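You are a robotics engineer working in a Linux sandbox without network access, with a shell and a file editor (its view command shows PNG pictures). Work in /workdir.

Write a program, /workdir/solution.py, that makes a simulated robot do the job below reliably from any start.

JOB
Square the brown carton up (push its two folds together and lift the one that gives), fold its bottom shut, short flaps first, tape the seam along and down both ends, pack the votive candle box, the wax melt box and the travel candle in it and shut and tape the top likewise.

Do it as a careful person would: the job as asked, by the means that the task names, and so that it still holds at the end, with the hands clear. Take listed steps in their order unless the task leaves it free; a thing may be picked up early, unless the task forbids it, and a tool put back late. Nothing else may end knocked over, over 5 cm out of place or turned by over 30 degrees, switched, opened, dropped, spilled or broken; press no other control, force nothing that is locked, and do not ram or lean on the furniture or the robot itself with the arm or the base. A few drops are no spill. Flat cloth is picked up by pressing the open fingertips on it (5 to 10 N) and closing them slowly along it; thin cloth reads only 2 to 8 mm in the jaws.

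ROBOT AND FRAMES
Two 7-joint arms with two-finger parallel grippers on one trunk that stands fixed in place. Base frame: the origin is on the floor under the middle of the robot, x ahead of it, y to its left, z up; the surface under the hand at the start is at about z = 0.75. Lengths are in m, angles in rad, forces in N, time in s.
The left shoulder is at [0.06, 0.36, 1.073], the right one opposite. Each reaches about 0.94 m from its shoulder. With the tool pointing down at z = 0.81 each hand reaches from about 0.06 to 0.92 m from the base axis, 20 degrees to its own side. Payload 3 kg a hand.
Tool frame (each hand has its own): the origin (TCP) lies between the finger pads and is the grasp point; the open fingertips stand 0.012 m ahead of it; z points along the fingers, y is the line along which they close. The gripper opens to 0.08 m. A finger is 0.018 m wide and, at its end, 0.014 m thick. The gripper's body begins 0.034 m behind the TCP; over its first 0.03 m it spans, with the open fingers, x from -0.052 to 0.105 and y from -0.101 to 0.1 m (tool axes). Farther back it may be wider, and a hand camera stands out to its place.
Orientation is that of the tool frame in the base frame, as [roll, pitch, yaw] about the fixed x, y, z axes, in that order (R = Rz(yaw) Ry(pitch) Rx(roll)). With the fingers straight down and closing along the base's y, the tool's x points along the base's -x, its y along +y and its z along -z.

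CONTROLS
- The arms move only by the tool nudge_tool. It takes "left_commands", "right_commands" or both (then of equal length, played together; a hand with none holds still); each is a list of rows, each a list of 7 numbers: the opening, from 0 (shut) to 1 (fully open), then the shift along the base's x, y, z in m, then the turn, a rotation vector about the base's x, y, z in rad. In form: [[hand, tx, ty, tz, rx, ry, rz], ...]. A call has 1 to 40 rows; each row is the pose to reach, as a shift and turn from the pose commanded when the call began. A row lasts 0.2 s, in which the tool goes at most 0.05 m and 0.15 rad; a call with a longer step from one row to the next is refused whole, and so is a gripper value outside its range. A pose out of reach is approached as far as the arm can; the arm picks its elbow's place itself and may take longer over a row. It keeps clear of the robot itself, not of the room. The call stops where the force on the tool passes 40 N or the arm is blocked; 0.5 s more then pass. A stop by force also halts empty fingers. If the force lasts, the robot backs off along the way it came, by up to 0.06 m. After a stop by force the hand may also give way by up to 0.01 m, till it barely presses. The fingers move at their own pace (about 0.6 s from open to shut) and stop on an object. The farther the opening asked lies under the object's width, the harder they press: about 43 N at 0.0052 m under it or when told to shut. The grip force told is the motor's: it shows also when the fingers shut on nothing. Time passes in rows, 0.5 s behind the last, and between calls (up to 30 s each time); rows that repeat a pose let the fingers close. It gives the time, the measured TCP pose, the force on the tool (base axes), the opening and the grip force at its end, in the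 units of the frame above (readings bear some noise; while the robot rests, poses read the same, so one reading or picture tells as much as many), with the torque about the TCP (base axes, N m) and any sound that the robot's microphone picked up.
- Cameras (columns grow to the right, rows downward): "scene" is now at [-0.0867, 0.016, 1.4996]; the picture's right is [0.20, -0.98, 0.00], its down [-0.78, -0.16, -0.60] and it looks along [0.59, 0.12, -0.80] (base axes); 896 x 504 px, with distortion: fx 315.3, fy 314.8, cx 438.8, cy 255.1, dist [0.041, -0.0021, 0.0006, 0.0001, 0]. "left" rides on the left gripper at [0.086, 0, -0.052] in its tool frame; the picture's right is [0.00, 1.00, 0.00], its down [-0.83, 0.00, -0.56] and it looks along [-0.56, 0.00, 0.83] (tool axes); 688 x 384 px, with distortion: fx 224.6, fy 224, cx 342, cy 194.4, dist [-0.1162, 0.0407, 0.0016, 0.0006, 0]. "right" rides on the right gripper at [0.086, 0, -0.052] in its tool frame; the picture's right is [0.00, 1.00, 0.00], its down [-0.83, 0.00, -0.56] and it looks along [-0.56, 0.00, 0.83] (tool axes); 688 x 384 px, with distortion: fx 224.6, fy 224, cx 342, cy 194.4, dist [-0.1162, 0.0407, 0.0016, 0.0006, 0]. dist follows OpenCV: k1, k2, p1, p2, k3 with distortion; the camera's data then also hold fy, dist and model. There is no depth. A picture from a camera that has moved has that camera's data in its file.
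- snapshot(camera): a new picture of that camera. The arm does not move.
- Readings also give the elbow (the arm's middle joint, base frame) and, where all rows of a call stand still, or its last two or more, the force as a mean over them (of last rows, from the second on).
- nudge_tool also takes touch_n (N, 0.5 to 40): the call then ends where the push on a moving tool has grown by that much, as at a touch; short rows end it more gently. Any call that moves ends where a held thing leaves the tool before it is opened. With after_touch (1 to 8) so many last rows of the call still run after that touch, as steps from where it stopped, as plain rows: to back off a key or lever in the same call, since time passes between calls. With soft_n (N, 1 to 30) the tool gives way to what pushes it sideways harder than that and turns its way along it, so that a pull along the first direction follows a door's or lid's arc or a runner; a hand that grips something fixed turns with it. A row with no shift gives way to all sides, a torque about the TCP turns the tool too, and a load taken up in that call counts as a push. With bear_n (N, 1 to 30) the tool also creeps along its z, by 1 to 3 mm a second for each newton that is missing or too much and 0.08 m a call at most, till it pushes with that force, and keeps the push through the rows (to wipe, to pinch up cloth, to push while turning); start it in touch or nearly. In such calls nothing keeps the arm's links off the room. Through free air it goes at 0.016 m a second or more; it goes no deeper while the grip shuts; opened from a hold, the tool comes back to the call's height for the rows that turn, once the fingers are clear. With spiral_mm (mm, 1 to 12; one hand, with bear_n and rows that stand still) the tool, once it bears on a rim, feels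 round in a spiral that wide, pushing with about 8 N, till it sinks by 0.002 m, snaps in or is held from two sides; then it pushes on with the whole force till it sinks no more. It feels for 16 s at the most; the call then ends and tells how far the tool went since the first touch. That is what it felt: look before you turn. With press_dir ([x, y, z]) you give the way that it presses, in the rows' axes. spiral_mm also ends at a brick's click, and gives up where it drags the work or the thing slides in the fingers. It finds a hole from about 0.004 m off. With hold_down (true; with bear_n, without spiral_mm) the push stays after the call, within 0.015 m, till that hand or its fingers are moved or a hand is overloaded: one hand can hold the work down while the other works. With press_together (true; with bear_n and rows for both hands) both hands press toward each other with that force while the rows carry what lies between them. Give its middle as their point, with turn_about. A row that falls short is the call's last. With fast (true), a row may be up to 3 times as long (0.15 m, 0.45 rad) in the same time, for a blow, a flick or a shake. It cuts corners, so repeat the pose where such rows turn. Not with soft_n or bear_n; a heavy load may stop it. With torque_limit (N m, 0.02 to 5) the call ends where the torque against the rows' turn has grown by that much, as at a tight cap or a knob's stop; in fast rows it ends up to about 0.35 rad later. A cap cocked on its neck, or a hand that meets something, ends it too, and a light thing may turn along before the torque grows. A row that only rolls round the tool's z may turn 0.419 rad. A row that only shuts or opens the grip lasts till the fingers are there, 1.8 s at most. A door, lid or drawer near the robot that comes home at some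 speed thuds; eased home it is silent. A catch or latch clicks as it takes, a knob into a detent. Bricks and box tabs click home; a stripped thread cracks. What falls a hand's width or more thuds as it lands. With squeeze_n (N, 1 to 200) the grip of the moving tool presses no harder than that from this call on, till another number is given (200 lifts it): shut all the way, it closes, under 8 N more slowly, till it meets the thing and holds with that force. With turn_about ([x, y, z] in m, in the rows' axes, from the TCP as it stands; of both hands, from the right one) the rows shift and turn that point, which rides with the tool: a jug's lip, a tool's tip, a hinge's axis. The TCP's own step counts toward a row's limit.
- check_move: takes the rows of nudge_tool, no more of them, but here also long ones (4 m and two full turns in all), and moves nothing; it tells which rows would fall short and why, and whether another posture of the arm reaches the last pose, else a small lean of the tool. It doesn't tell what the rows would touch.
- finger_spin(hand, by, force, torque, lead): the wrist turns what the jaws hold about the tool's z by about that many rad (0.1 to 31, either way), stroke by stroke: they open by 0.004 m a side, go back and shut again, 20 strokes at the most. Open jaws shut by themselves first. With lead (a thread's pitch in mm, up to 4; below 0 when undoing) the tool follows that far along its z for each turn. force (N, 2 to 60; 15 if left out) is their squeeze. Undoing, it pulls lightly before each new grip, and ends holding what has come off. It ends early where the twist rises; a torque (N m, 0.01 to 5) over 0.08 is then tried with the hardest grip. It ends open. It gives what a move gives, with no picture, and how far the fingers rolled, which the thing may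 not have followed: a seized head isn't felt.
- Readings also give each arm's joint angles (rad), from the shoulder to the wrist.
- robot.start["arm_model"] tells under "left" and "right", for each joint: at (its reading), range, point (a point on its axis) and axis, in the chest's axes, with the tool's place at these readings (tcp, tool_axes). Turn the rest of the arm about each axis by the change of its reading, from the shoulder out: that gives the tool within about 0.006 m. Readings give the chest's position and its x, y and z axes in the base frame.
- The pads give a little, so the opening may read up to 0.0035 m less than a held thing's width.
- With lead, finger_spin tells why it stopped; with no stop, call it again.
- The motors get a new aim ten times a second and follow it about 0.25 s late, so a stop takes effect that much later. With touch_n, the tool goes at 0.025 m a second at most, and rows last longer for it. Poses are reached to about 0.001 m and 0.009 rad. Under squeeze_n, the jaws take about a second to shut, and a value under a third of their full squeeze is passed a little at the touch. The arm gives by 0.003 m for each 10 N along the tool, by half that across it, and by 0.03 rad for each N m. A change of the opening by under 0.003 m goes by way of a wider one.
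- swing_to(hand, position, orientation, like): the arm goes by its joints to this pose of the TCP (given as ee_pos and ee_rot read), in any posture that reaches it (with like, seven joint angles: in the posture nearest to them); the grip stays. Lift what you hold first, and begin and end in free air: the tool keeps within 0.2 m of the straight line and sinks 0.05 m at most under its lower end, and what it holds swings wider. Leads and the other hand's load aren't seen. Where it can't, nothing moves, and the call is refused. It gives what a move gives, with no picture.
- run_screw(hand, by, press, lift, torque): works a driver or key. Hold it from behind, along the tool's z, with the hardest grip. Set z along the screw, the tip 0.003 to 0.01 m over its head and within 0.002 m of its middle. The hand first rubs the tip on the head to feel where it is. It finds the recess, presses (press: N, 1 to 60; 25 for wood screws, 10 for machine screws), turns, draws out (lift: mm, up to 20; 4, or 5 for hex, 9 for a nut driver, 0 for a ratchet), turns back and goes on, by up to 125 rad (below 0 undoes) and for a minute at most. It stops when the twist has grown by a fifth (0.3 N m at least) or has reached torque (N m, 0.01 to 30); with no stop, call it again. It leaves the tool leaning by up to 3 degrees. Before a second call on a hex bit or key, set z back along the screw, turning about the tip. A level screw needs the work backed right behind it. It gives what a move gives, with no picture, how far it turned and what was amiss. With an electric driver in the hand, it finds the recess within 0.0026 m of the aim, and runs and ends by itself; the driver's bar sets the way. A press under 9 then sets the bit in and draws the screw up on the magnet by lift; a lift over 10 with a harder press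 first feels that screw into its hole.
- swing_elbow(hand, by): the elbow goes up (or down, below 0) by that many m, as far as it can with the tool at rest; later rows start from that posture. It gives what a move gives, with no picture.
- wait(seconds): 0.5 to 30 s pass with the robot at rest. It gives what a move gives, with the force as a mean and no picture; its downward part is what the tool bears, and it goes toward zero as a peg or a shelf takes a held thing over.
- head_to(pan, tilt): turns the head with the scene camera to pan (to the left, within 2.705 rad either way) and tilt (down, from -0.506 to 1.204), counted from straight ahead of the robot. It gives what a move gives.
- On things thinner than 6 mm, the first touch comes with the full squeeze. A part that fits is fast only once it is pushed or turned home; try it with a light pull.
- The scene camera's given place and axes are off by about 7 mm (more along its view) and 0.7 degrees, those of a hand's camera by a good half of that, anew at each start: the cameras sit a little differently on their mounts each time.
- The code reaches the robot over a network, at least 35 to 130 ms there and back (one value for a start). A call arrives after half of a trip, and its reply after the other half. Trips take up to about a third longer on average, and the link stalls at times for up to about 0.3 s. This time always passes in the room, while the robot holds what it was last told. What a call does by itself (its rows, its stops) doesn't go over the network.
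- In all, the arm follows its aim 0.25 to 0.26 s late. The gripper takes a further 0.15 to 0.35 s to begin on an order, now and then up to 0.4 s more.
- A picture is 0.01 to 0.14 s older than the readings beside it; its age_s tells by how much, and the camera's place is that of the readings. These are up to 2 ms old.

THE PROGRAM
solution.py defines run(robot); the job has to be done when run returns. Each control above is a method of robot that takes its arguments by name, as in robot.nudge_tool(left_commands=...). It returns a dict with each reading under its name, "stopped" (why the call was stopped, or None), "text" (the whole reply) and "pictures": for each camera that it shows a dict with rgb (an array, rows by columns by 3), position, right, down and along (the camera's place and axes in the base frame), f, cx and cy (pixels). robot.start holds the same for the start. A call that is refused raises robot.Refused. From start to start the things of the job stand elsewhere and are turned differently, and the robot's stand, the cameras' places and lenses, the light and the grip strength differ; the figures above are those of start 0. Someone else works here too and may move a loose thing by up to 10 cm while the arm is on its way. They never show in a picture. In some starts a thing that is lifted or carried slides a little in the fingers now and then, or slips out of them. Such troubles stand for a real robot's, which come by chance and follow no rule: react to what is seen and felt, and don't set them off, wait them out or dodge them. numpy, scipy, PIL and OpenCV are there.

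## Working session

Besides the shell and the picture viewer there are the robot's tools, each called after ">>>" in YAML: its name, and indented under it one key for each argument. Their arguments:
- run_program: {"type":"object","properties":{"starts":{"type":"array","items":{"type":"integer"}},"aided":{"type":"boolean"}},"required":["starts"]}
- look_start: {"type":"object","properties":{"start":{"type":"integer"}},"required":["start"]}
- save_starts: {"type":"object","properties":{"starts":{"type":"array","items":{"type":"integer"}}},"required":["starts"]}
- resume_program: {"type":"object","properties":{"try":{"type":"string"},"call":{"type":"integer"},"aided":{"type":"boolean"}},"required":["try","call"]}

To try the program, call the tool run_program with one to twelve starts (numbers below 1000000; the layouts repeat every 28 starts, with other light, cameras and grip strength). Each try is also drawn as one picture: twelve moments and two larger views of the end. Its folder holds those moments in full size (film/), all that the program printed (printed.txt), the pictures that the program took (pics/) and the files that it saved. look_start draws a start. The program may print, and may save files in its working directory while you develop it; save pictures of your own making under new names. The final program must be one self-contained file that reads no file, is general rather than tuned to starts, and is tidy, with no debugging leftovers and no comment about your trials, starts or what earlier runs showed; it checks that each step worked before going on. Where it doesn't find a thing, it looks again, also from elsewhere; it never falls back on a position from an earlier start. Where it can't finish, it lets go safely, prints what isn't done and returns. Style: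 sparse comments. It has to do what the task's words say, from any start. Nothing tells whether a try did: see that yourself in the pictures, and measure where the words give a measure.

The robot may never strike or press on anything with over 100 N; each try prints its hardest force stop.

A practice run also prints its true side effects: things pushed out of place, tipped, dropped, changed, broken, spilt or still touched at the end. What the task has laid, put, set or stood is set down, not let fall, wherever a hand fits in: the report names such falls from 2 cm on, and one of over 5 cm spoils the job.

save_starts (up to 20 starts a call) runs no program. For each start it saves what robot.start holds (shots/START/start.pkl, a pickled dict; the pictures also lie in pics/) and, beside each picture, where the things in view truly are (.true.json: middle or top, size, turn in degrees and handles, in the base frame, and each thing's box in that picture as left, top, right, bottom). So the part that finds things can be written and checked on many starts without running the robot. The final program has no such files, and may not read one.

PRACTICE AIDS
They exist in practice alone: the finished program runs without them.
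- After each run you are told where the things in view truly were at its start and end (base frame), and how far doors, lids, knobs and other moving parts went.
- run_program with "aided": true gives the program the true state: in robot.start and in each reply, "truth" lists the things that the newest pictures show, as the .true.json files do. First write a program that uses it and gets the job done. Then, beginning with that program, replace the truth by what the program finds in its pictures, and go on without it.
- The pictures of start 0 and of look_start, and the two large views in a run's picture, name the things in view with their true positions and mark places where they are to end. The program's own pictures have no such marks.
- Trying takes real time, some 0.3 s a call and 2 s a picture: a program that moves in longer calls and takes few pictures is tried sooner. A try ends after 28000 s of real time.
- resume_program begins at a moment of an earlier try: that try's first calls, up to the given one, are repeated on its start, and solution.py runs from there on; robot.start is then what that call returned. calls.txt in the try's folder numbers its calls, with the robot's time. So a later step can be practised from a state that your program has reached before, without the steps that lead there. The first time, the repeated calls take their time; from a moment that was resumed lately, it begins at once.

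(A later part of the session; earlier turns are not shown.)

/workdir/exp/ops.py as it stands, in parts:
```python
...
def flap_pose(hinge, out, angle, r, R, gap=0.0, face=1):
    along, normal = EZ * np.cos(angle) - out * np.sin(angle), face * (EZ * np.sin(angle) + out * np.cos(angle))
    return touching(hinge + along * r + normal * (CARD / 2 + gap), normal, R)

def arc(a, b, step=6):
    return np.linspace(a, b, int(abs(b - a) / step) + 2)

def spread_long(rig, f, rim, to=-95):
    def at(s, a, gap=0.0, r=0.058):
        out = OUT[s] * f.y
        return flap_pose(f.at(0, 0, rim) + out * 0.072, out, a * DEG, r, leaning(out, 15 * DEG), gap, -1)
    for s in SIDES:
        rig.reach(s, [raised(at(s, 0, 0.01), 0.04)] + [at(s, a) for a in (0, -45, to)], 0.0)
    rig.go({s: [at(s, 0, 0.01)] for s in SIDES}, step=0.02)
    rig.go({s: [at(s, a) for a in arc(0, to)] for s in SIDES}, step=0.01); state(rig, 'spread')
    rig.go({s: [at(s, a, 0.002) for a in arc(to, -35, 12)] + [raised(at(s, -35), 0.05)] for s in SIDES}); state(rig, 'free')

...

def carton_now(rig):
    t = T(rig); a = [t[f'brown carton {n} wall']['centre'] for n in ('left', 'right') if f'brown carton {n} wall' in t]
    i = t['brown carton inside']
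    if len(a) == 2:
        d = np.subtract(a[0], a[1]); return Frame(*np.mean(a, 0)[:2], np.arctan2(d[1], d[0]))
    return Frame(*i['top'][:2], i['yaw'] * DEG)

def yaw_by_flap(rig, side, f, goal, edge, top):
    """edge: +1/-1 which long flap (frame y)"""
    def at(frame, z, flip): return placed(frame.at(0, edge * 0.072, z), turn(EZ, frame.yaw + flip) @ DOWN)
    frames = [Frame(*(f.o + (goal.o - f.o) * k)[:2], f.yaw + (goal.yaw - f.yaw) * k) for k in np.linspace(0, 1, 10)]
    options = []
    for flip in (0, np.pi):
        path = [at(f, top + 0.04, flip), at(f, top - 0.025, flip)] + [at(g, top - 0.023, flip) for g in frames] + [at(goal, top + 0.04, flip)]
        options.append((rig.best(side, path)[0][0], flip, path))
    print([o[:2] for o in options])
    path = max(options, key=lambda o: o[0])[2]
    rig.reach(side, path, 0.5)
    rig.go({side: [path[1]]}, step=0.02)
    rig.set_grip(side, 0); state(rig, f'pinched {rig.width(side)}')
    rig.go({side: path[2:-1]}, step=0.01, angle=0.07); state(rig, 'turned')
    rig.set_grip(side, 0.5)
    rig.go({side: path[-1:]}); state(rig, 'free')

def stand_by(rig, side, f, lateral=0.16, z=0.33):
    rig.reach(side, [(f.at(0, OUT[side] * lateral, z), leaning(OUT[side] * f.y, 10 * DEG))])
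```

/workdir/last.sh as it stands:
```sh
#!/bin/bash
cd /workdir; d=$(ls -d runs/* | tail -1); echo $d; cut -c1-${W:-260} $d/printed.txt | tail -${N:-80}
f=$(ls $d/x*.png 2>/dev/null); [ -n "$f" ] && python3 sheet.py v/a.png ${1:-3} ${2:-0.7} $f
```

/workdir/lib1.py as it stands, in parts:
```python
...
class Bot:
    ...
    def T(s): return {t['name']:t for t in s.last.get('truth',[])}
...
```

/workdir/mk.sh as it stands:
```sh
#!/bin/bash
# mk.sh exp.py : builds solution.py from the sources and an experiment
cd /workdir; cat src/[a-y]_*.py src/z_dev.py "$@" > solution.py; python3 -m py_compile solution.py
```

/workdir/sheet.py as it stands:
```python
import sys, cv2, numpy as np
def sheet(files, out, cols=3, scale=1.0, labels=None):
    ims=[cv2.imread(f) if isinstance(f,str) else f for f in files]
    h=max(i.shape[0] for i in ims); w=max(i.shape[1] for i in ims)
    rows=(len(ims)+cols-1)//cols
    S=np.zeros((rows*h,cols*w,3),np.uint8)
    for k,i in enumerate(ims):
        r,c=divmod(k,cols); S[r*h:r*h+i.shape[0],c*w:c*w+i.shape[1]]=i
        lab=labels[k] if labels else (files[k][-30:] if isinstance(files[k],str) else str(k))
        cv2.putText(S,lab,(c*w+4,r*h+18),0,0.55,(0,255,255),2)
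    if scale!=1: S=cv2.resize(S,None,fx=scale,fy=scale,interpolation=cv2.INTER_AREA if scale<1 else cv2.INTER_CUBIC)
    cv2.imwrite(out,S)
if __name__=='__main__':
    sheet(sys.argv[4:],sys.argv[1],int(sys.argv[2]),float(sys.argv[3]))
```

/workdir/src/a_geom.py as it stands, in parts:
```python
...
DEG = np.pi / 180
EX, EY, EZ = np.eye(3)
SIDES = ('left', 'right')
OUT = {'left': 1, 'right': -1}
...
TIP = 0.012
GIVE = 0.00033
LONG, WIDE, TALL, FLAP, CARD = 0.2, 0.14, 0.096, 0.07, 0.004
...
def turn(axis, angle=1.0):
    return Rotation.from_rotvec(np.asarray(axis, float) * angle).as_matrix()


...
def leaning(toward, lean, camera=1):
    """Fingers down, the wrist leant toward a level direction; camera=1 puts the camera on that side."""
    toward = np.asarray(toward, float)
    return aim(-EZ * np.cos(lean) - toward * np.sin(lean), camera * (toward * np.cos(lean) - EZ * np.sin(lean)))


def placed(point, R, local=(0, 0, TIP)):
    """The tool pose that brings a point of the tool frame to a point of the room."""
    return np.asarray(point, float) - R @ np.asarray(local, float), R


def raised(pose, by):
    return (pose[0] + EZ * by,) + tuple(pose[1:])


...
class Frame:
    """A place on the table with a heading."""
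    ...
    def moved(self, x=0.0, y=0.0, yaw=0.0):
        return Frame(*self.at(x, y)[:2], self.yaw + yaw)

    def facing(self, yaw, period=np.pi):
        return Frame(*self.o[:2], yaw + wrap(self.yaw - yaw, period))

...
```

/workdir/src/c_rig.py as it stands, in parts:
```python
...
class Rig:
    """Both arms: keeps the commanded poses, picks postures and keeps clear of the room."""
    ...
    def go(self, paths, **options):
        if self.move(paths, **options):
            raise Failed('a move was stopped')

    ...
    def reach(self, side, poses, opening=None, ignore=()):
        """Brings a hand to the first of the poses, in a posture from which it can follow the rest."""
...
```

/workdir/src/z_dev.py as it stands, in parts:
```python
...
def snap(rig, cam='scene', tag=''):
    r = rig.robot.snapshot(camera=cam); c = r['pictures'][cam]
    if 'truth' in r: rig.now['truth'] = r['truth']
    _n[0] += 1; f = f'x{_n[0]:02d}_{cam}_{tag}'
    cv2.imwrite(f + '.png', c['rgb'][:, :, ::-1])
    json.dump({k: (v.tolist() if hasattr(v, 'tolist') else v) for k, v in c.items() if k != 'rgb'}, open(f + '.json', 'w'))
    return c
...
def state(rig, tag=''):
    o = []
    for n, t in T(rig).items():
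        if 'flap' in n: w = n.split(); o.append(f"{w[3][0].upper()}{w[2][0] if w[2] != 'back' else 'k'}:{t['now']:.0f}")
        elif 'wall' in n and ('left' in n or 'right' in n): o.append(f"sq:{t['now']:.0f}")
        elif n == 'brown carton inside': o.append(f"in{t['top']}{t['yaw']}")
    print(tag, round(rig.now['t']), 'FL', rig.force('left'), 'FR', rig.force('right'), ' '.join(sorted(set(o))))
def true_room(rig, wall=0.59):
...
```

>>> resume_program:
  try: "028_start37"
  call: 46
  aided: true

```text
start 37: the program crashed; ended at 144 s after 20 calls; force stops 1, the hardest at 51 N; side effects: pa carton left bottom is still touched; pa carton right bottom is still touched; picture: runs/032_start37/film.png
truly, at the start (base frame, m): brown carton middle [0.44, 0.16, 0.752], turned -90.0 degrees; votive candle box middle [0.43, 0.395, 0.77], turned 58.0 degrees; brown carton inside top [0.398, 0.16, 0.823], turned -90.0 degrees; wax melt box middle [0.338, 0.453, 0.764], turned 93.0 degrees; travel candle middle [0.626, 0.402, 0.77], turned 110.0 degrees; brown carton back wall middle [0.44, 0.02, 0.761], turned to 178.0 degrees (shut 90.0, open 0.0); brown carton back top flap middle [0.524, 0.02, 0.761], turned to 0.0 degrees (shut 90.0, open 0.0); brown carton front top flap middle [0.524, 0.16, 0.752], turned to 0.0 degrees (shut 90.0, open 0.0); brown carton left wall middle [0.44, 0.19, 0.758], turned to 2.0 degrees (shut 90.0, open 0.0); brown carton left top flap middle [0.52, 0.19, 0.758], turned to 0.0 degrees (shut 90.0, open 0.0); brown carton back bottom flap middle [0.356, 0.02, 0.761], turned to 0.0 degrees (shut 90.0, open 0.0); brown carton front bottom flap middle [0.356, 0.16, 0.752], turned to 0.0 degrees (shut 90.0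, open 0.0); brown carton left bottom flap middle [0.36, 0.19, 0.758], turned to 0.0 degrees (shut 90.0, open 0.0); carton leaflet middle [0.769, 0.09, 0.883], turned -90.0 degrees; red tape gun middle [0.459, -0.213, 0.779], turned 5.0 degrees
truly, at the end (base frame, m): brown carton middle [0.427, 0.149, 0.869], turned -175.0 degrees; votive candle box middle [0.43, 0.395, 0.77], turned 58.0 degrees; brown carton inside top [0.434, 0.078, 0.911], turned -175.0 degrees; wax melt box middle [0.338, 0.453, 0.764], turned 93.0 degrees; travel candle middle [0.626, 0.402, 0.77], turned 110.0 degrees; brown carton right bottom flap middle [0.376, 0.077, 0.921], turned to 77.9 degrees (shut 90.0, open 0.0); brown carton left bottom flap middle [0.51, 0.081, 0.921], turned to 78.1 degrees (shut 90.0, open 0.0); brown carton right wall middle [0.342, 0.069, 0.869], turned to 97.4 degrees (shut 90.0, open 0.0); brown carton left wall middle [0.544, 0.089, 0.869], turned to 97.4 degrees (shut 90.0, open 0.0); brown carton front bottom flap middle [0.425, 0.175, 0.941], turned to -47.0 degrees (shut 90.0, open 0.0); brown carton back bottom flap middle [0.461, -0.017, 0.942], turned to -46.6 degrees (shut 90.0, open 0.0); brown carton back wall middle [0.459, 0.009, 0.869], turned to 82.6 degrees (shut 90.0, open 0.0); brown carton right top flap middle [0.342, 0.07, 0.789], turned to -0.0 degrees (shut 90.0, open 0.0); brown carton left top flap middle [0.544, 0.089, 0.789], turned to 0.0 degrees (shut 90.0, open 0.0); brown carton front top flap middle [0.427, 0.149, 0.785], turned to 1.1 degrees (shut 90.0, open 0.0); brown carton back top flap middle [0.459, 0.009, 0.785], turned to -0.1 degrees (shut 90.0, open 0.0)
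truly, parts that move: brown carton back wall turns from 90 (shut) to 0 (open) degrees: 178 at the start, 82.2 to 178 on the way, 82.6 at the end; brown carton back top flap turns from 90 (shut) to 0 (open) degrees: 0 at the start, -0.6 to 1.9 on the way, -0.1 at the end; brown carton front top flap turns from 90 (shut) to 0 (open) degrees: 0 at the start, 0 to 1.3 on the way, 1.1 at the end; brown carton left wall turns from 90 (shut) to 0 (open) degrees: 2 at the start, 2 to 97.8 on the way, 97.4 at the end; brown carton left top flap turns from 90 (shut) to 0 (open) degrees: 0 at the start, 0 to 0 on the way, 0 at the end; brown carton back bottom flap turns from 90 (shut) to 0 (open) degrees: 0 at the start, -93.4 to 0 on the way, -46.6 at the end; brown carton front bottom flap turns from 90 (shut) to 0 (open) degrees: 0 at the start, -94 to 0.1 on the way, -47 at the end; brown carton left bottom flap turns from 90 (shut) to 0 (open) degrees: 0 at the start, 0 to 78.1 on the way, 78.1 at the end
  swing left 0.0 
[(np.float64(1.2430432220878695), 0), (np.float64(1.161716521725692), 3.141592653589793)]
  swing right 0.04 
pinched 0.0029 112 FL [ 0.6 -0.3 -0.5] FR [ 0.3 -0.4  1.1] Bf:0 Bk:-0 Bl:0 Br:-0 Tf:-0 Tk:2 Tl:0 Tr:-0 in[0.441, 0.095, 0.911]-90.0 sq:90
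turned 118 FL [-0.2 -0.3  0.2] FR [-0.4 -0.4 -0.5] Bf:0 Bk:-1 Bl:0 Br:-0 Tf:0 Tk:1 Tl:0 Tr:-0 in[0.443, 0.08, 0.912]-180.0 sq:88
free 120 FL [-0.7 -0.5 -0.6] FR [ 0.2 -0.7 -0.5] Bf:0 Bk:-1 Bl:0 Br:-0 Tf:0 Tk:1 Tl:0 Tr:-0 in[0.444, 0.077, 0.911]-180.0 sq:88
(0.4415, 0.0770, 0.0)
spread 132 FL [ 0.3 -1.2  3. ] FR [-0.6  2.2  4.3] Bf:-94 Bk:-93 Bl:0 Br:-0 Tf:0 Tk:1 Tl:0 Tr:-0 in[0.443, 0.078, 0.911]180.0 sq:88
free 134 FL [ 0.3 -0.2 -0.8] FR [ 0.6 -0.5  0.2] Bf:-47 Bk:-47 Bl:0 Br:-0 Tf:0 Tk:1 Tl:0 Tr:-0 in[0.443, 0.078, 0.911]-180.0 sq:88
  AUDIT 137 apart -0.003
short 45 139 FL [ 1.3 -1.6  4.3] FR [-2.6  1.3  5.8] Bf:-47 Bk:-47 Bl:37 Br:37 Tf:0 Tk:1 Tl:0 Tr:-0 in[0.432, 0.077, 0.911]-179.0 sq:97
  AUDIT 139 apart -0.017
short 90 143 FL [21.9  3.2 16.9] FR [-24.9  -4.3  21.2] Bf:-47 Bk:-47 Bl:78 Br:78 Tf:1 Tk:-1 Tl:0 Tr:-0 in[0.431, 0.077, 0.911]-175.0 sq:98
  AUDIT 143 apart -0.001
  STOP 144.0 stopped in row 3 (right hand): the force on the tool passed its limit at 51 N (the readings are from after the [('left', array([0.0202, 0.0038, 0.0286])), ('right', array([-0.0187,  0.0026,  0.0284]))]
Traceback (most recent call last):
  File "solution.py", line 524, in run
    fold_short(rig, g, 0.167)
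    ~~~~~~~~~~^^^^^^^^^^^^^^^
  File "solution.py", line 466, in fold_short
    rig.go({s: [at(s, x) for x in arc(a, b)] for s in SIDES}, step=0.01); state(rig, f'short {b}')
    ~~~~~~^^^^^^^^^^^^^^^^^^^^^^^^^^^^^^^^^^^^^^^^^^^^^^^^^^^^^^^^^^^^^^
  File "solution.py", line 277, in go
    raise Failed('a move was stopped')
<run_path>.Failed: a move was stopped
```

```bash
cd /workdir && python3 - <<'EOF'
import cv2,glob
d='runs/032_start37/film/'
import os; print(sorted(os.listdir(d)))
fs=sorted(glob.glob(d+'*'))
im=cv2.imread(fs[-3]); print(im.shape)
EOF
cat > crop.py <<'EOF'
import cv2, sys, numpy as np
# crop.py x0 y0 x1 y1 scale cols files...
x0,y0,x1,y1=map(int,sys.argv[1:5]); s=float(sys.argv[5]); cols=int(sys.argv[6])
ims=[cv2.resize(cv2.imread(f)[y0:y1,x0:x1],None,fx=s,fy=s,interpolation=cv2.INTER_CUBIC) for f in sys.argv[7:]]
while len(ims)%cols: ims.append(ims[0]*0)
im=np.vstack([np.hstack(ims[i:i+cols]) for i in range(0,len(ims),cols)])
cv2.imwrite('/workdir/v/a.png',(255*(im/255.)**0.7).astype(np.uint8))
EOF
python3 crop.py 330 80 730 400 1.5 2 $(ls runs/032_start37/film/* | tail -4 | head -2)
```

```text
['00_97s.png', '01_97s.png', '02_97s.png', '03_97s.png', '04_102s.png', '05_109s.png', '06_118s.png', '07_123s.png', '08_132s.png', '09_132s.png', '10_139s.png', '11_144s.png']
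(400, 640, 3)
```

View /workdir/v/a.png

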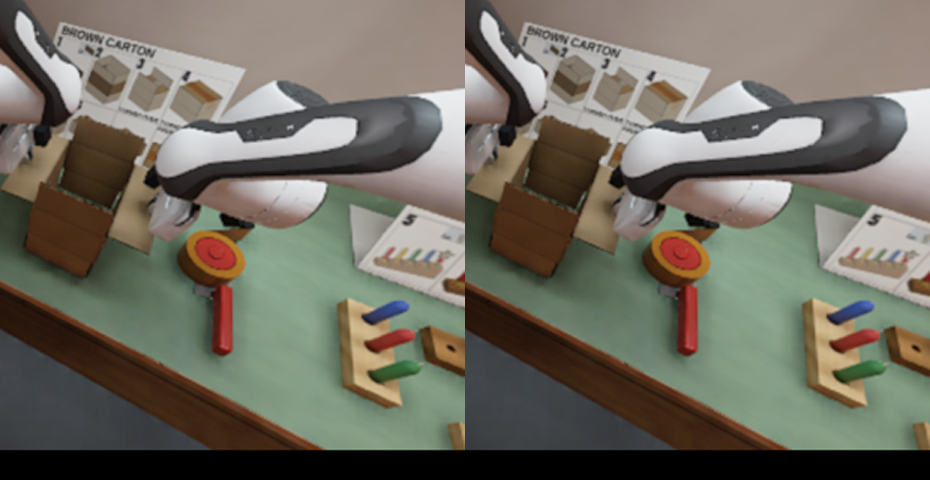

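```bash
cd /workdir && head -60 runs/032_start37/calls.txt | tail -14 && python3 - <<'EOF'
s = open('exp/ops.py').read()
a = s.index('def spread_long'); b = s.index('def carton_now')
s = s[:a] + '''def edge_pose(hinge, out, length, angle, R, force):
    """The fingertips' end on the free edge of a flap, pressing down with a force."""
    a = angle * DEG
    edge = hinge + (EZ * np.cos(a) - out * np.sin(a)) * length + EZ * (CARD / 2 * abs(np.sin(a)) - force * GIVE)
    return placed(edge, R)

def right_edge(f, rim, a, force):
    back = np.interp(a, [45, 90], [0, 0.012])
    return edge_pose(f.at(0, -0.072, rim), -f.y, 0.072 - back, a, leaning(-f.y, 20 * DEG), force)

def steady(rig, f, rim):
    rig.reach('right', [raised(right_edge(f, rim, 0, 0), 0.03)] + [right_edge(f, rim, a, 0) for a in (0, 45, 90)], 0.9)
    rig.go({'right': [right_edge(f, rim, 0, -6)]}, step=0.01)
    rig.go({'right': [right_edge(f, rim, 0, 9)]}, step=0.002); state(rig, 'steady')

def spread_left(rig, f, rim, to=-100):
    def at(a, gap=0.0, r=0.06):
        return flap_pose(f.at(0, 0.072, rim), f.y, a * DEG, r, leaning(f.y, 10 * DEG), gap, -1)
    rig.reach('left', [raised(at(0, 0.01), 0.04)] + [at(a) for a in (0, -45, to)], 0.0)
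    rig.go({'left': [at(0, 0.01)]}, step=0.02)
    for a, b in ((0, -30), (-30, to)):
        rig.go({'left': [at(x) for x in arc(a, b)]}, step=0.01); state(rig, 'spread')
    rig.go({'left': [at(a, 0.002) for a in arc(to, -40, 12)] + [raised(at(-40), 0.05)]}); state(rig, 'free')

def fold_short(rig, f, rim, to=112):
    R = leaning(f.y, 8 * DEG)
    for end in (1, -1):
        def at(a, force=None):
            force = np.interp(a, [0, 15, 40, 90], [9, 9, 6, 4]) if force is None else force
            return edge_pose(f.at(end * 0.1015, 0.0, rim - CARD), end * f.x, 0.064, a, R, force)
        rig.go({'left': [(f.at(0, 0.04, rim + 0.1), R), raised(at(0, 0), 0.02), at(0, -6)]}, step=0.03)
        rig.go({'left': [at(0)]}, step=0.002); state(rig, 'on edge')
        for a, b in ((0, 15), (15, 45), (45, 90), (90, to)):
            rig.go({'left': [at(x) for x in arc(a, b)]}, step=0.01); state(rig, f'short {b}')
        rig.go({'left': [at(a, 0) for a in arc(to, 60, 12)] + [raised(at(60, 0), 0.04)]}); state(rig, 'free')

def fold_long(rig, f, rim):
    def at(s, a, gap=0.0, r=0.058):
        out = OUT[s] * f.y
        return flap_pose(f.at(0, 0, rim) + out * 0.072, out, a * DEG, r, leaning(out, np.interp(a, [-45, 0, 45], [60, 45, 30]) * DEG), gap)
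    hold = placed(f.at(0, 0.04, rim - 0.005), leaning(f.y, 5 * DEG))
    rig.go({'left': [(*raised(hold, 0.065), 1.0)]})
    rig.go({'left': [hold]}, step=0.01); state(rig, 'held'); snap(rig)
    def right(a): return right_edge(f, rim, a, np.interp(a, [0, 15, 40, 90], [12, 12, 8, 5]))
    for a, b in ((0, 10), (10, 25), (25, 45)):
        rig.go({'right': [right(x) for x in arc(a, b)]}, step=0.01); state(rig, f'right {b}')
    snap(rig)
    rig.go({'left': [raised(hold, 0.02), (hold[0] + f.y * 0.04 + EZ * 0.09, hold[1])]}, step=0.02); state(rig, 'left off')
    rig.go({'right': [right(x) for x in arc(45, 93)]}, step=0.01); state(rig, 'right shut')
    rig.go({'left': [(*raised(at('left', -55, 0.015), 0.08), 0.5), at('left', -55, 0.015)]})
    for a, b in ((-55, 0), (0, 45), (45, 93)):
        rig.go({'left': [at('left', x) for x in arc(a, b)]}, step=0.01); state(rig, f'left {b}')
    snap(rig)

''' + s[b:]
open('exp/ops.py','w').write(s)
EOF
cat > exp/e5.py <<'EOF'
def run(robot):
    rig = Rig(robot); snap(rig); true_room(rig)
    g = Frame(0.4415, 0.077, 0)
    steady(rig, g, 0.167)
    spread_left(rig, g, 0.167)
    fold_short(rig, g, 0.167)
    fold_long(rig, g, 0.167)
EOF
./mk.sh exp/ops.py exp/e5.py
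```

```text
47 97.0 s snapshot
48 102.4 s swing_to
49 104.5 s nudge_tool
50 108.9 s swing_to
51 110.4 s nudge_tool
52 111.6 s nudge_tool
53 117.9 s nudge_tool
54 119.2 s nudge_tool
55 120.2 s nudge_tool
56 123.2 s nudge_tool
57 123.3 s snapshot
58 125.2 s nudge_tool
59 126.8 s nudge_tool
60 127.9 s nudge_tool
```

>>> resume_program:
  try: "032_start37"
  call: 56
  aided: true

```text
start 37: the program crashed; ended at 191 s after 36 calls; force stops 1, the hardest at 42 N; side effects: pa carton back bottom is still touched; pa carton front bottom is still touched; picture: runs/033_start37/film.png
truly, at the start (base frame, m): brown carton middle [0.44, 0.16, 0.752], turned -90.0 degrees; votive candle box middle [0.43, 0.395, 0.77], turned 58.0 degrees; brown carton inside top [0.398, 0.16, 0.823], turned -90.0 degrees; wax melt box middle [0.338, 0.453, 0.764], turned 93.0 degrees; travel candle middle [0.626, 0.402, 0.77], turned 110.0 degrees; brown carton back wall middle [0.44, 0.02, 0.761], turned to 178.0 degrees (shut 90.0, open 0.0); brown carton back top flap middle [0.524, 0.02, 0.761], turned to 0.0 degrees (shut 90.0, open 0.0); brown carton front top flap middle [0.524, 0.16, 0.752], turned to 0.0 degrees (shut 90.0, open 0.0); brown carton left wall middle [0.44, 0.19, 0.758], turned to 2.0 degrees (shut 90.0, open 0.0); brown carton left top flap middle [0.52, 0.19, 0.758], turned to 0.0 degrees (shut 90.0, open 0.0); brown carton back bottom flap middle [0.356, 0.02, 0.761], turned to 0.0 degrees (shut 90.0, open 0.0); brown carton front bottom flap middle [0.356, 0.16, 0.752], turned to 0.0 degrees (shut 90.0, open 0.0); brown carton left bottom flap middle [0.36, 0.19, 0.758], turned to 0.0 degrees (shut 90.0, open 0.0); carton leaflet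 middle [0.769, 0.09, 0.883], turned -90.0 degrees; red tape gun middle [0.459, -0.213, 0.779], turned 5.0 degrees
truly, at the end (base frame, m): brown carton middle [0.459, 0.148, 0.869], turned 176.0 degrees; votive candle box middle [0.43, 0.395, 0.77], turned 58.0 degrees; brown carton inside top [0.454, 0.076, 0.909], turned 176.0 degrees; wax melt box middle [0.338, 0.453, 0.764], turned 93.0 degrees; travel candle middle [0.626, 0.402, 0.77], turned 110.0 degrees; brown carton back bottom flap middle [0.445, 0.04, 0.914], turned to 89.9 degrees (shut 90.0, open 0.0); brown carton front bottom flap middle [0.457, 0.114, 0.93], turned to 67.1 degrees (shut 90.0, open 0.0); brown carton right bottom flap middle [0.384, 0.08, 0.911], turned to 89.7 degrees (shut 90.0, open 0.0); brown carton left bottom flap middle [0.517, 0.072, 0.912], turned to 89.7 degrees (shut 90.0, open 0.0); brown carton back wall middle [0.442, 0.006, 0.865], turned to 92.8 degrees (shut 90.0, open 0.0); brown carton right wall middle [0.349, 0.085, 0.867], turned to 87.2 degrees (shut 90.0, open 0.0); brown carton left wall middle [0.552, 0.069, 0.867], turned to 87.2 degrees (shut 90.0, open 0.0); brown carton back top flap middle [0.443, 0.019, 0.784], turned to 18.4 degrees (shut 90.0, open 0.0); brown carton front top flap middle [0.46, 0.151, 0.785], turned to 0.0 degrees (shut 90.0, open 0.0); brown carton right top flap middle [0.349, 0.087, 0.787], turned to -0.9 degrees (shut 90.0, open 0.0); brown carton left top flap middle [0.552, 0.071, 0.787], turned to 1.1 degrees (shut 90.0, open 0.0)
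truly, parts that move: brown carton back wall turns from 90 (shut) to 0 (open) degrees: 178 at the start, 88.1 to 178 on the way, 92.8 at the end; brown carton back top flap turns from 90 (shut) to 0 (open) degrees: 0 at the start, -1.4 to 18.9 on the way, 18.4 at the end; brown carton front top flap turns from 90 (shut) to 0 (open) degrees: 0 at the start, -1 to 5.1 on the way, 0 at the end; brown carton left wall turns from 90 (shut) to 0 (open) degrees: 2 at the start, 2 to 91.9 on the way, 87.2 at the end; brown carton left top flap turns from 90 (shut) to 0 (open) degrees: 0 at the start, 0 to 1.1 on the way, 1.1 at the end; brown carton back bottom flap turns from 90 (shut) to 0 (open) degrees: 0 at the start, -1.2 to 90.3 on the way, 89.9 at the end; brown carton front bottom flap turns from 90 (shut) to 0 (open) degrees: 0 at the start, -1.7 to 67.1 on the way, 67.1 at the end; brown carton left bottom flap turns from 90 (shut) to 0 (open) degrees: 0 at the start, -1.9 to 102.6 on the way, 89.7 at the end
58 FL [ 1.3 -0.3  5.7] FR [ 0.  -0.4  0.7] Bf:1 Bk:0 Bl:52 Br:54 Tf:5 Tk:-1 Tl:0 Tr:-0 in[0.445, 0.095, 0.916]176.0 sq:87
short 90 160 FL [-0.3  1.9 20.4] FR [-0.5 -0.9  0. ] Bf:4 Bk:0 Bl:53 Br:86 Tf:0 Tk:0 Tl:0 Tr:-0 in[0.446, 0.094, 0.911]176.0 sq:90
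short 112 162 FL [ 4.3 -0.4 31.7] FR [ 0.   0.7 -0.2] Bf:9 Bk:0 Bl:60 Br:104 Tf:-1 Tk:3 Tl:0 Tr:-0 in[0.442, 0.09, 0.911]175.0 sq:92
  AUDIT 162 apart 0.003
free 164 FL [ 0.3 -0.2  0.1] FR [ 0.6 -0.1 -0.1] Bf:1 Bk:0 Bl:52 Br:54 Tf:-1 Tk:1 Tl:0 Tr:-0 in[0.443, 0.09, 0.911]176.0 sq:90
held 168 FL [-0.8  0.1  4.8] FR [-0.9 -0.1 -0.3] Bf:1 Bk:0 Bl:92 Br:94 Tf:-1 Tk:1 Tl:0 Tr:-0 in[0.454, 0.088, 0.911]175.0 sq:88
right 10 169 FL [0.5 2.2 4.9] FR [ 1.  -2.5  1.4] Bf:1 Bk:9 Bl:93 Br:94 Tf:-0 Tk:1 Tl:0 Tr:-0 in[0.454, 0.089, 0.911]175.0 sq:88
right 25 171 FL [0.5 2.5 5. ] FR [ 0.2 -4.5  3.8] Bf:1 Bk:22 Bl:93 Br:94 Tf:0 Tk:0 Tl:0 Tr:-0 in[0.454, 0.09, 0.911]175.0 sq:88
  AUDIT 171 apart -0.008
right 45 174 FL [-0.7  3.4  5.4] FR [ 2.2 -3.7  6.2] Bf:1 Bk:41 Bl:93 Br:95 Tf:1 Tk:0 Tl:0 Tr:-0 in[0.454, 0.09, 0.911]175.0 sq:87
  AUDIT 174 apart -0.007
left off 177 FL [ 0.8  0.  -0.3] FR [-0.8  0.9 13.4] Bf:-0 Bk:36 Bl:81 Br:88 Tf:-1 Tk:4 Tl:0 Tr:-0 in[0.453, 0.098, 0.911]176.0 sq:87
right shut 180 FL [0.2 0.3 0.1] FR [-2.   0.7 15.9] Bf:-0 Bk:90 Bl:90 Br:90 Tf:-0 Tk:17 Tl:0 Tr:-0 in[0.452, 0.079, 0.909]176.0 sq:87
left 0 186 FL [-0.8  1.2 -0.8] FR [-0.2 -0.2 15.3] Bf:3 Bk:90 Bl:90 Br:90 Tf:-0 Tk:17 Tl:0 Tr:-0 in[0.452, 0.079, 0.909]176.0 sq:87
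left 45 188 FL [-0.7  6.1  1.1] FR [-2.  -6.9 14.7] Bf:44 Bk:90 Bl:90 Br:90 Tf:-0 Tk:19 Tl:0 Tr:-0 in[0.452, 0.076, 0.909]176.0 sq:87
  AUDIT 188 apart -0.030
  STOP 190.7 stopped in row 10 (left hand): the force on the tool passed its limit at 42 N (the readings are from after the [('left', array([0.0033, 0.0092, 0.0226]))]
Traceback (most recent call last):
  File "solution.py", line 536, in run
    fold_long(rig, g, 0.167)
    ~~~~~~~~~^^^^^^^^^^^^^^^
  File "solution.py", line 501, in fold_long
    rig.go({'left': [at('left', x) for x in arc(a, b)]}, step=0.01); state(rig, f'left {b}')
    ~~~~~~^^^^^^^^^^^^^^^^^^^^^^^^^^^^^^^^^^^^^^^^^^^^^^^^^^^^^^^^^
  File "solution.py", line 277, in go
    raise Failed('a move was stopped')
<run_path>.Failed: a move was stopped
```

```bash
cd /workdir && W=150 ./last.sh
```

```text
runs/033_start37
steady 127 FL [ 0.1 -0.9 -0.4] FR [-1.2 -0.2  6.4] Bf:0 Bk:-0 Bl:0 Br:-0 Tf:0 Tk:1 Tl:0 Tr:-0 in[0.444, 0.077, 0.911]180.0 sq:88
spread 132 FL [-0.3 -0.6  0.6] FR [-0.1 -0.5  0. ] Bf:-1 Bk:-1 Bl:0 Br:-0 Tf:2 Tk:-1 Tl:0 Tr:-0 in[0.444, 0.101, 0.918]180.0 sq:88
spread 135 FL [-1.1 -0.2 -0.8] FR [1.6 0.1 0.1] Bf:1 Bk:-1 Bl:-0 Br:-1 Tf:2 Tk:-1 Tl:0 Tr:-0 in[0.444, 0.149, 0.926]-179.0 sq:86
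free 138 FL [-0.5 -0.4 -0.3] FR [ 0.4 -0.4 -0.3] Bf:-1 Bk:-1 Bl:-0 Br:-1 Tf:2 Tk:-1 Tl:0 Tr:-0 in[0.447, 0.089, 0.911]-179.0 sq:86
on edge 141 FL [ 0.7  1.1 20.7] FR [ 1.3 -0.1  0.4] Bf:-1 Bk:-0 Bl:-2 Br:-1 Tf:1 Tk:0 Tl:0 Tr:-0 in[0.447, 0.088, 0.911]-179.0 sq:86
short 15 143 FL [-1.4  1.3 24. ] FR [ 1.   0.5 -0.2] Bf:-1 Bk:-0 Bl:11 Br:-1 Tf:0 Tk:1 Tl:0 Tr:-0 in[0.447, 0.087, 0.911]-179.0 sq:86
short 45 145 FL [-1.1  1.2  5.1] FR [-0.3 -0.8 -0.1] Bf:-2 Bk:-1 Bl:52 Br:-1 Tf:-1 Tk:5 Tl:0 Tr:-0 in[0.459, 0.091, 0.912]174.0 sq:85
short 90 147 FL [0.9 1.6 4.4] FR [0.6 0.2 0.9] Bf:2 Bk:-1 Bl:91 Br:-1 Tf:-1 Tk:3 Tl:0 Tr:-0 in[0.454, 0.092, 0.911]172.0 sq:88
short 112 149 FL [-7.2  0.6 29.7] FR [-0.2 -0.4  1.1] Bf:10 Bk:-1 Bl:103 Br:-1 Tf:2 Tk:0 Tl:0 Tr:-0 in[0.455, 0.096, 0.911]172.0 sq:89
free 151 FL [ 0.  -0.4 -0.1] FR [ 0.9 -0.3 -1.3] Bf:1 Bk:-0 Bl:52 Br:-1 Tf:1 Tk:1 Tl:0 Tr:-0 in[0.454, 0.089, 0.911]175.0 sq:87
on edge 154 FL [-0.3  0.4 22.3] FR [0.1 0.  0.7] Bf:1 Bk:0 Bl:52 Br:2 Tf:1 Tk:1 Tl:0 Tr:-0 in[0.454, 0.089, 0.911]176.0 sq:87
short 15 156 FL [ 1.1  0.5 18.7] FR [0.1 0.  0.2] Bf:1 Bk:0 Bl:52 Br:15 Tf:2 Tk:-0 Tl:0 Tr:-0 in[0.455, 0.091, 0.911]176.0 sq:87
short 45 158 FL [ 1.3 -0.3  5.7] FR [ 0.  -0.4  0.7] Bf:1 Bk:0 Bl:52 Br:54 Tf:5 Tk:-1 Tl:0 Tr:-0 in[0.445, 0.095, 0.916]176.0 sq:87
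short 90 160 FL [-0.3  1.9 20.4] FR [-0.5 -0.9  0. ] Bf:4 Bk:0 Bl:53 Br:86 Tf:0 Tk:0 Tl:0 Tr:-0 in[0.446, 0.094, 0.911]176.0 sq:90
short 112 162 FL [ 4.3 -0.4 31.7] FR [ 0.   0.7 -0.2] Bf:9 Bk:0 Bl:60 Br:104 Tf:-1 Tk:3 Tl:0 Tr:-0 in[0.442, 0.09, 0.911]175.0 sq:92
  AUDIT 162 apart 0.003
free 164 FL [ 0.3 -0.2  0.1] FR [ 0.6 -0.1 -0.1] Bf:1 Bk:0 Bl:52 Br:54 Tf:-1 Tk:1 Tl:0 Tr:-0 in[0.443, 0.09, 0.911]176.0 sq:90
held 168 FL [-0.8  0.1  4.8] FR [-0.9 -0.1 -0.3] Bf:1 Bk:0 Bl:92 Br:94 Tf:-1 Tk:1 Tl:0 Tr:-0 in[0.454, 0.088, 0.911]175.0 sq:88
right 10 169 FL [0.5 2.2 4.9] FR [ 1.  -2.5  1.4] Bf:1 Bk:9 Bl:93 Br:94 Tf:-0 Tk:1 Tl:0 Tr:-0 in[0.454, 0.089, 0.911]175.0 sq:88
right 25 171 FL [0.5 2.5 5. ] FR [ 0.2 -4.5  3.8] Bf:1 Bk:22 Bl:93 Br:94 Tf:0 Tk:0 Tl:0 Tr:-0 in[0.454, 0.09, 0.911]175.0 sq:88
  AUDIT 171 apart -0.008
right 45 174 FL [-0.7  3.4  5.4] FR [ 2.2 -3.7  6.2] Bf:1 Bk:41 Bl:93 Br:95 Tf:1 Tk:0 Tl:0 Tr:-0 in[0.454, 0.09, 0.911]175.0 sq:87
  AUDIT 174 apart -0.007
left off 177 FL [ 0.8  0.  -0.3] FR [-0.8  0.9 13.4] Bf:-0 Bk:36 Bl:81 Br:88 Tf:-1 Tk:4 Tl:0 Tr:-0 in[0.453, 0.098, 0.911]176.0 sq:87
right shut 180 FL [0.2 0.3 0.1] FR [-2.   0.7 15.9] Bf:-0 Bk:90 Bl:90 Br:90 Tf:-0 Tk:17 Tl:0 Tr:-0 in[0.452, 0.079, 0.909]176.0 sq:87
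left 0 186 FL [-0.8  1.2 -0.8] FR [-0.2 -0.2 15.3] Bf:3 Bk:90 Bl:90 Br:90 Tf:-0 Tk:17 Tl:0 Tr:-0 in[0.452, 0.079, 0.909]176.0 sq:87
left 45 188 FL [-0.7  6.1  1.1] FR [-2.  -6.9 14.7] Bf:44 Bk:90 Bl:90 Br:90 Tf:-0 Tk:19 Tl:0 Tr:-0 in[0.452, 0.076, 0.909]176.0 sq:87
  AUDIT 188 apart -0.030
  STOP 190.7 stopped in row 10 (left hand): the force on the tool passed its limit at 42 N (the readings are from after the [('left', array([0.0033, 0
Traceback (most recent call last):
  File "solution.py", line 536, in run
    fold_long(rig, g, 0.167)
    ~~~~~~~~~^^^^^^^^^^^^^^^
  File "solution.py", line 501, in fold_long
    rig.go({'left': [at('left', x) for x in arc(a, b)]}, step=0.01); state(rig, f'left {b}')
    ~~~~~~^^^^^^^^^^^^^^^^^^^^^^^^^^^^^^^^^^^^^^^^^^^^^^^^^^^^^^^^^
  File "solution.py", line 277, in go
    raise Failed('a move was stopped')
<run_path>.Failed: a move was stopped
```

```bash
cd /workdir && ls v | head -40; ls runs/*/x*.png | grep -i -E "leaf|sheet|card" | head; ls runs/00[3-9]*/ | head -60
```

```text
a.png
b.png
c.png
runs/003_start9/:
calls.txt
film
film.png
pics
printed.txt
solution.py

runs/004_start9/:
calls.txt
film
film.png
pics
printed.txt
solution.py

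runs/005_start9/:
calls.txt
film
film.png
pics
printed.txt
solution.py
x01_scene_.png

runs/006_start9/:
calls.txt
film
film.png
pics
printed.txt
solution.py
x01_scene_.png
x02_left_.png
x03_scene_.png
x04_scene_.png
x05_scene_.png
x06_scene_.png
x07_scene_.png

runs/007_start9/:
calls.txt
film
film.png
pics
printed.txt
solution.py
x01_left_.json
x01_left_.png
x02_left_.json
x02_left_.png
x03_scene_.json
x03_scene_.png
x04_scene_.json
x04_scene_.png
x05_scene_.json
x05_scene_.png
x06_scene_.json
x06_scene_.png
```

```bash
cd /workdir && python3 sheet.py v/a.png 3 0.55 runs/003_start9/pics/*.png; ls runs/003_start9/pics/*.png
```

```text
runs/003_start9/pics/000_left.png
runs/003_start9/pics/000_right.png
runs/003_start9/pics/000_scene.png
runs/003_start9/pics/003_right.png
runs/003_start9/pics/006_right.png
runs/003_start9/pics/008_right.png
runs/003_start9/pics/012_right.png
runs/003_start9/pics/014_right.png
runs/003_start9/pics/016_right.png
runs/003_start9/pics/019_right.png
runs/003_start9/pics/021_scene.png
```

View /workdir/v/a.png

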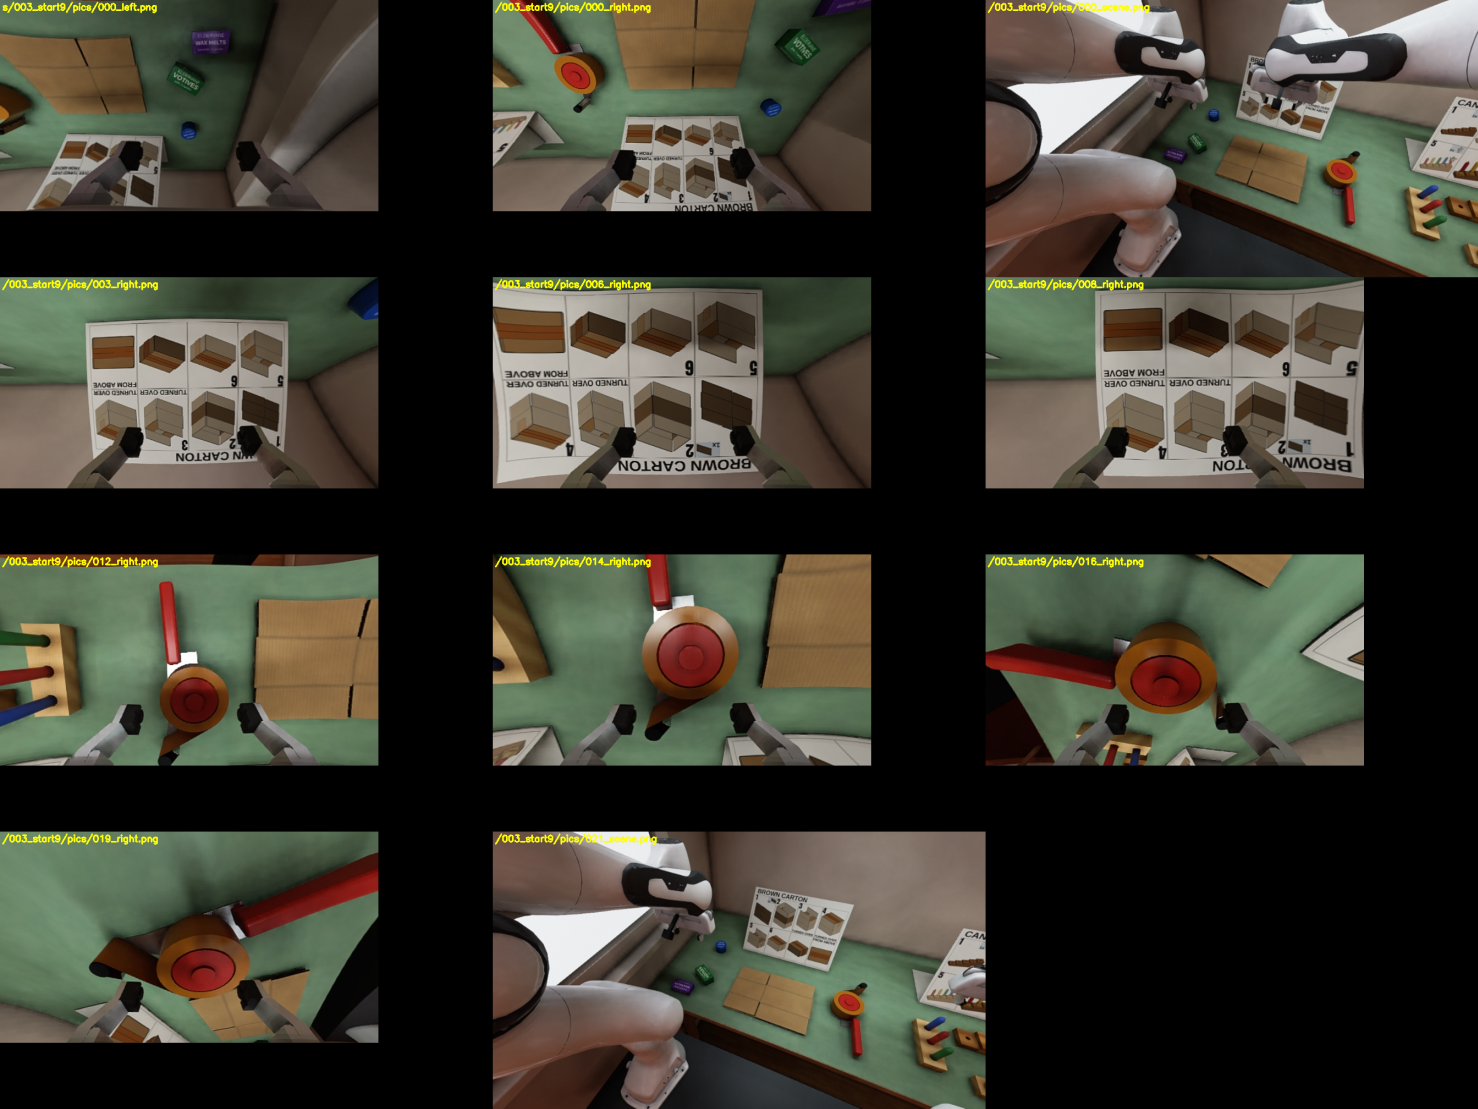

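```bash
cd /workdir && sed -n '/def takegun/,/^def square/p' lib1.py | head -50; python3 - <<'EOF'
s = open('exp/ops.py').read()
a = s.index('def right_edge'); b = s.index('def yaw_by_flap')
s = s[:a] + '''def carton_now(rig, facing=0.0):
    snap(rig); t = T(rig); i = t['brown carton inside']
    sq = [w['now'] for n, w in t.items() if n in ('brown carton left wall', 'brown carton right wall')][0] * DEG
    f = Frame(*i['top'][:2], i['yaw'] * DEG).moved(0.072 * np.cos(sq)).facing(facing)
    print('carton', f, round(sq / DEG, 1)); return f

def fold_short(rig, f, rim, to=106):
    R = leaning(f.y, 0)
    for end in (1, -1):
        def at(a, force=None):
            force = np.interp(a, [0, 15, 40, 90], [9, 9, 6, 4]) if force is None else force
            p, _ = edge_pose(f.at(end * 0.1015, 0.028, rim - CARD), end * f.x, 0.071, a, R, force)
            return p + end * f.x * 0.004 + EZ * 0.018 * max(0, np.tan((a - 90) * DEG) if a > 90 else 0), R
        if end == 1: rig.reach('left', [raised(at(0, 0), 0.03), at(0), at(90), (f.at(-0.1, 0.03, rim + 0.07), R)], 0.0)
        rig.go({'left': [raised(at(0, 0), 0.02), at(0, -6)]}, step=0.03)
        rig.go({'left': [at(0)]}, step=0.002); state(rig, 'on edge')
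        for a, b in ((0, 15), (15, 45), (45, 90), (90, to)):
            rig.go({'left': [at(x) for x in arc(a, b)]}, step=0.01); state(rig, f'short {b}')
        rig.go({'left': [at(a, 0) for a in arc(to, 60, 12)] + [raised(at(60, 0), 0.05)]}); state(rig, 'free')

def fold_long(rig, f, rim):
    def at(s, a, gap=0.0, r=0.06):
        out = OUT[s] * f.y
        return flap_pose(f.at(0, 0, rim) + out * 0.072, out, a * DEG, r, leaning(out, 45 * DEG), gap)
    def right(a, force=None):
        force = np.interp(a, [0, 15, 45], [11, 11, 7]) if force is None else force
        return edge_pose(f.at(0, -0.072, rim), -f.y, 0.072, a, leaning(-f.y, np.interp(a, [0, 45], [22, 35]) * DEG), force)
    hold = placed(f.at(0, 0.04, rim - 0.005), leaning(f.y, 0))
    rig.go({'left': [(*raised(hold, 0.075), 1.0)]})
    rig.reach('right', [raised(right(0, 0), 0.03), right(0), right(45), at('right', 90)], 0.5)
    rig.go({'left': [hold]}, step=0.01); state(rig, 'held')
    rig.go({'right': [right(0, -8)]}, step=0.01)
    for a, b in ((0, 10), (10, 25), (25, 45)):
        rig.go({'right': [right(x) for x in arc(a, b)]}, step=0.005); state(rig, f'right {b}')
    rig.go({'left': [raised(hold, 0.02), raised(hold, 0.085)]}, step=0.02)
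    rig.go({'left': [(*raised(at('left', 0, 0.02), 0.04), 0.5), at('left', 0, 0.01)]}); state(rig, 'left off')
    rig.go({'right': [at('right', x, -0.002) for x in arc(55, 90)]}, step=0.01); state(rig, 'right shut')
    for a, b in ((0, 45), (45, 90)):
        rig.go({'left': [at('left', x, -0.001) for x in arc(a, b)]}, step=0.01); state(rig, f'left {b}')
    rig.go({s: [at(s, x) for x in arc(90, 35, 12)] + [raised(at(s, 35, 0.03), 0.05)] for s in SIDES}, step=0.015); state(rig, 'free')

def pin_pose(f, x, y, z, azimuth=135, lean=45):
    toward = turn(EZ, azimuth * DEG) @ f.x
    return placed(f.at(x, y, z), leaning(toward, lean * DEG), (0.009, 0, TIP))

''' + s[b:]
open('exp/ops.py','w').write(s)
EOF
cat > exp/e5.py <<'EOF'
def run(robot):
    rig = Rig(robot); g = carton_now(rig); true_room(rig)
    stand_by(rig, 'right', g, 0.25)
    fold_short(rig, g, 0.167)
    g = carton_now(rig)
    fold_long(rig, g, 0.167)
    g = carton_now(rig); state(rig)
EOF
./mk.sh exp/ops.py exp/e5.py
```

```text
def takegun(b):
    T=b.T(); g=T['red tape gun']; yaw=g['yaw']*D; G=Rz(yaw)
    hp=V(*g['handles'][0])
    p=hp+G[:,0]*(UG+0.238); R=G@DOWN
    b.path(right=[(p+[0,0,0.2],R,0.7),(p,)],step=0.04)
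    b.move('right',g=0); b.move('right',p+[0,0,0.02],step=0.005); b.move('right',p+[0,0,0.15],step=0.015)
def ft(b,tag,h='right'): print(tag,b.pos(h),b.F(h),b.last[h+'_torque'],b.last[h+'_grip_width'])
def others(b):
    for t in b.last['truth']:
        if not any(k in t['name'] for k in('flap','wall','candle','melt','leaflet','inside')): print(t)
def square(b,x=0.44,yl=0.26,yr=-0.08,top=160):
```

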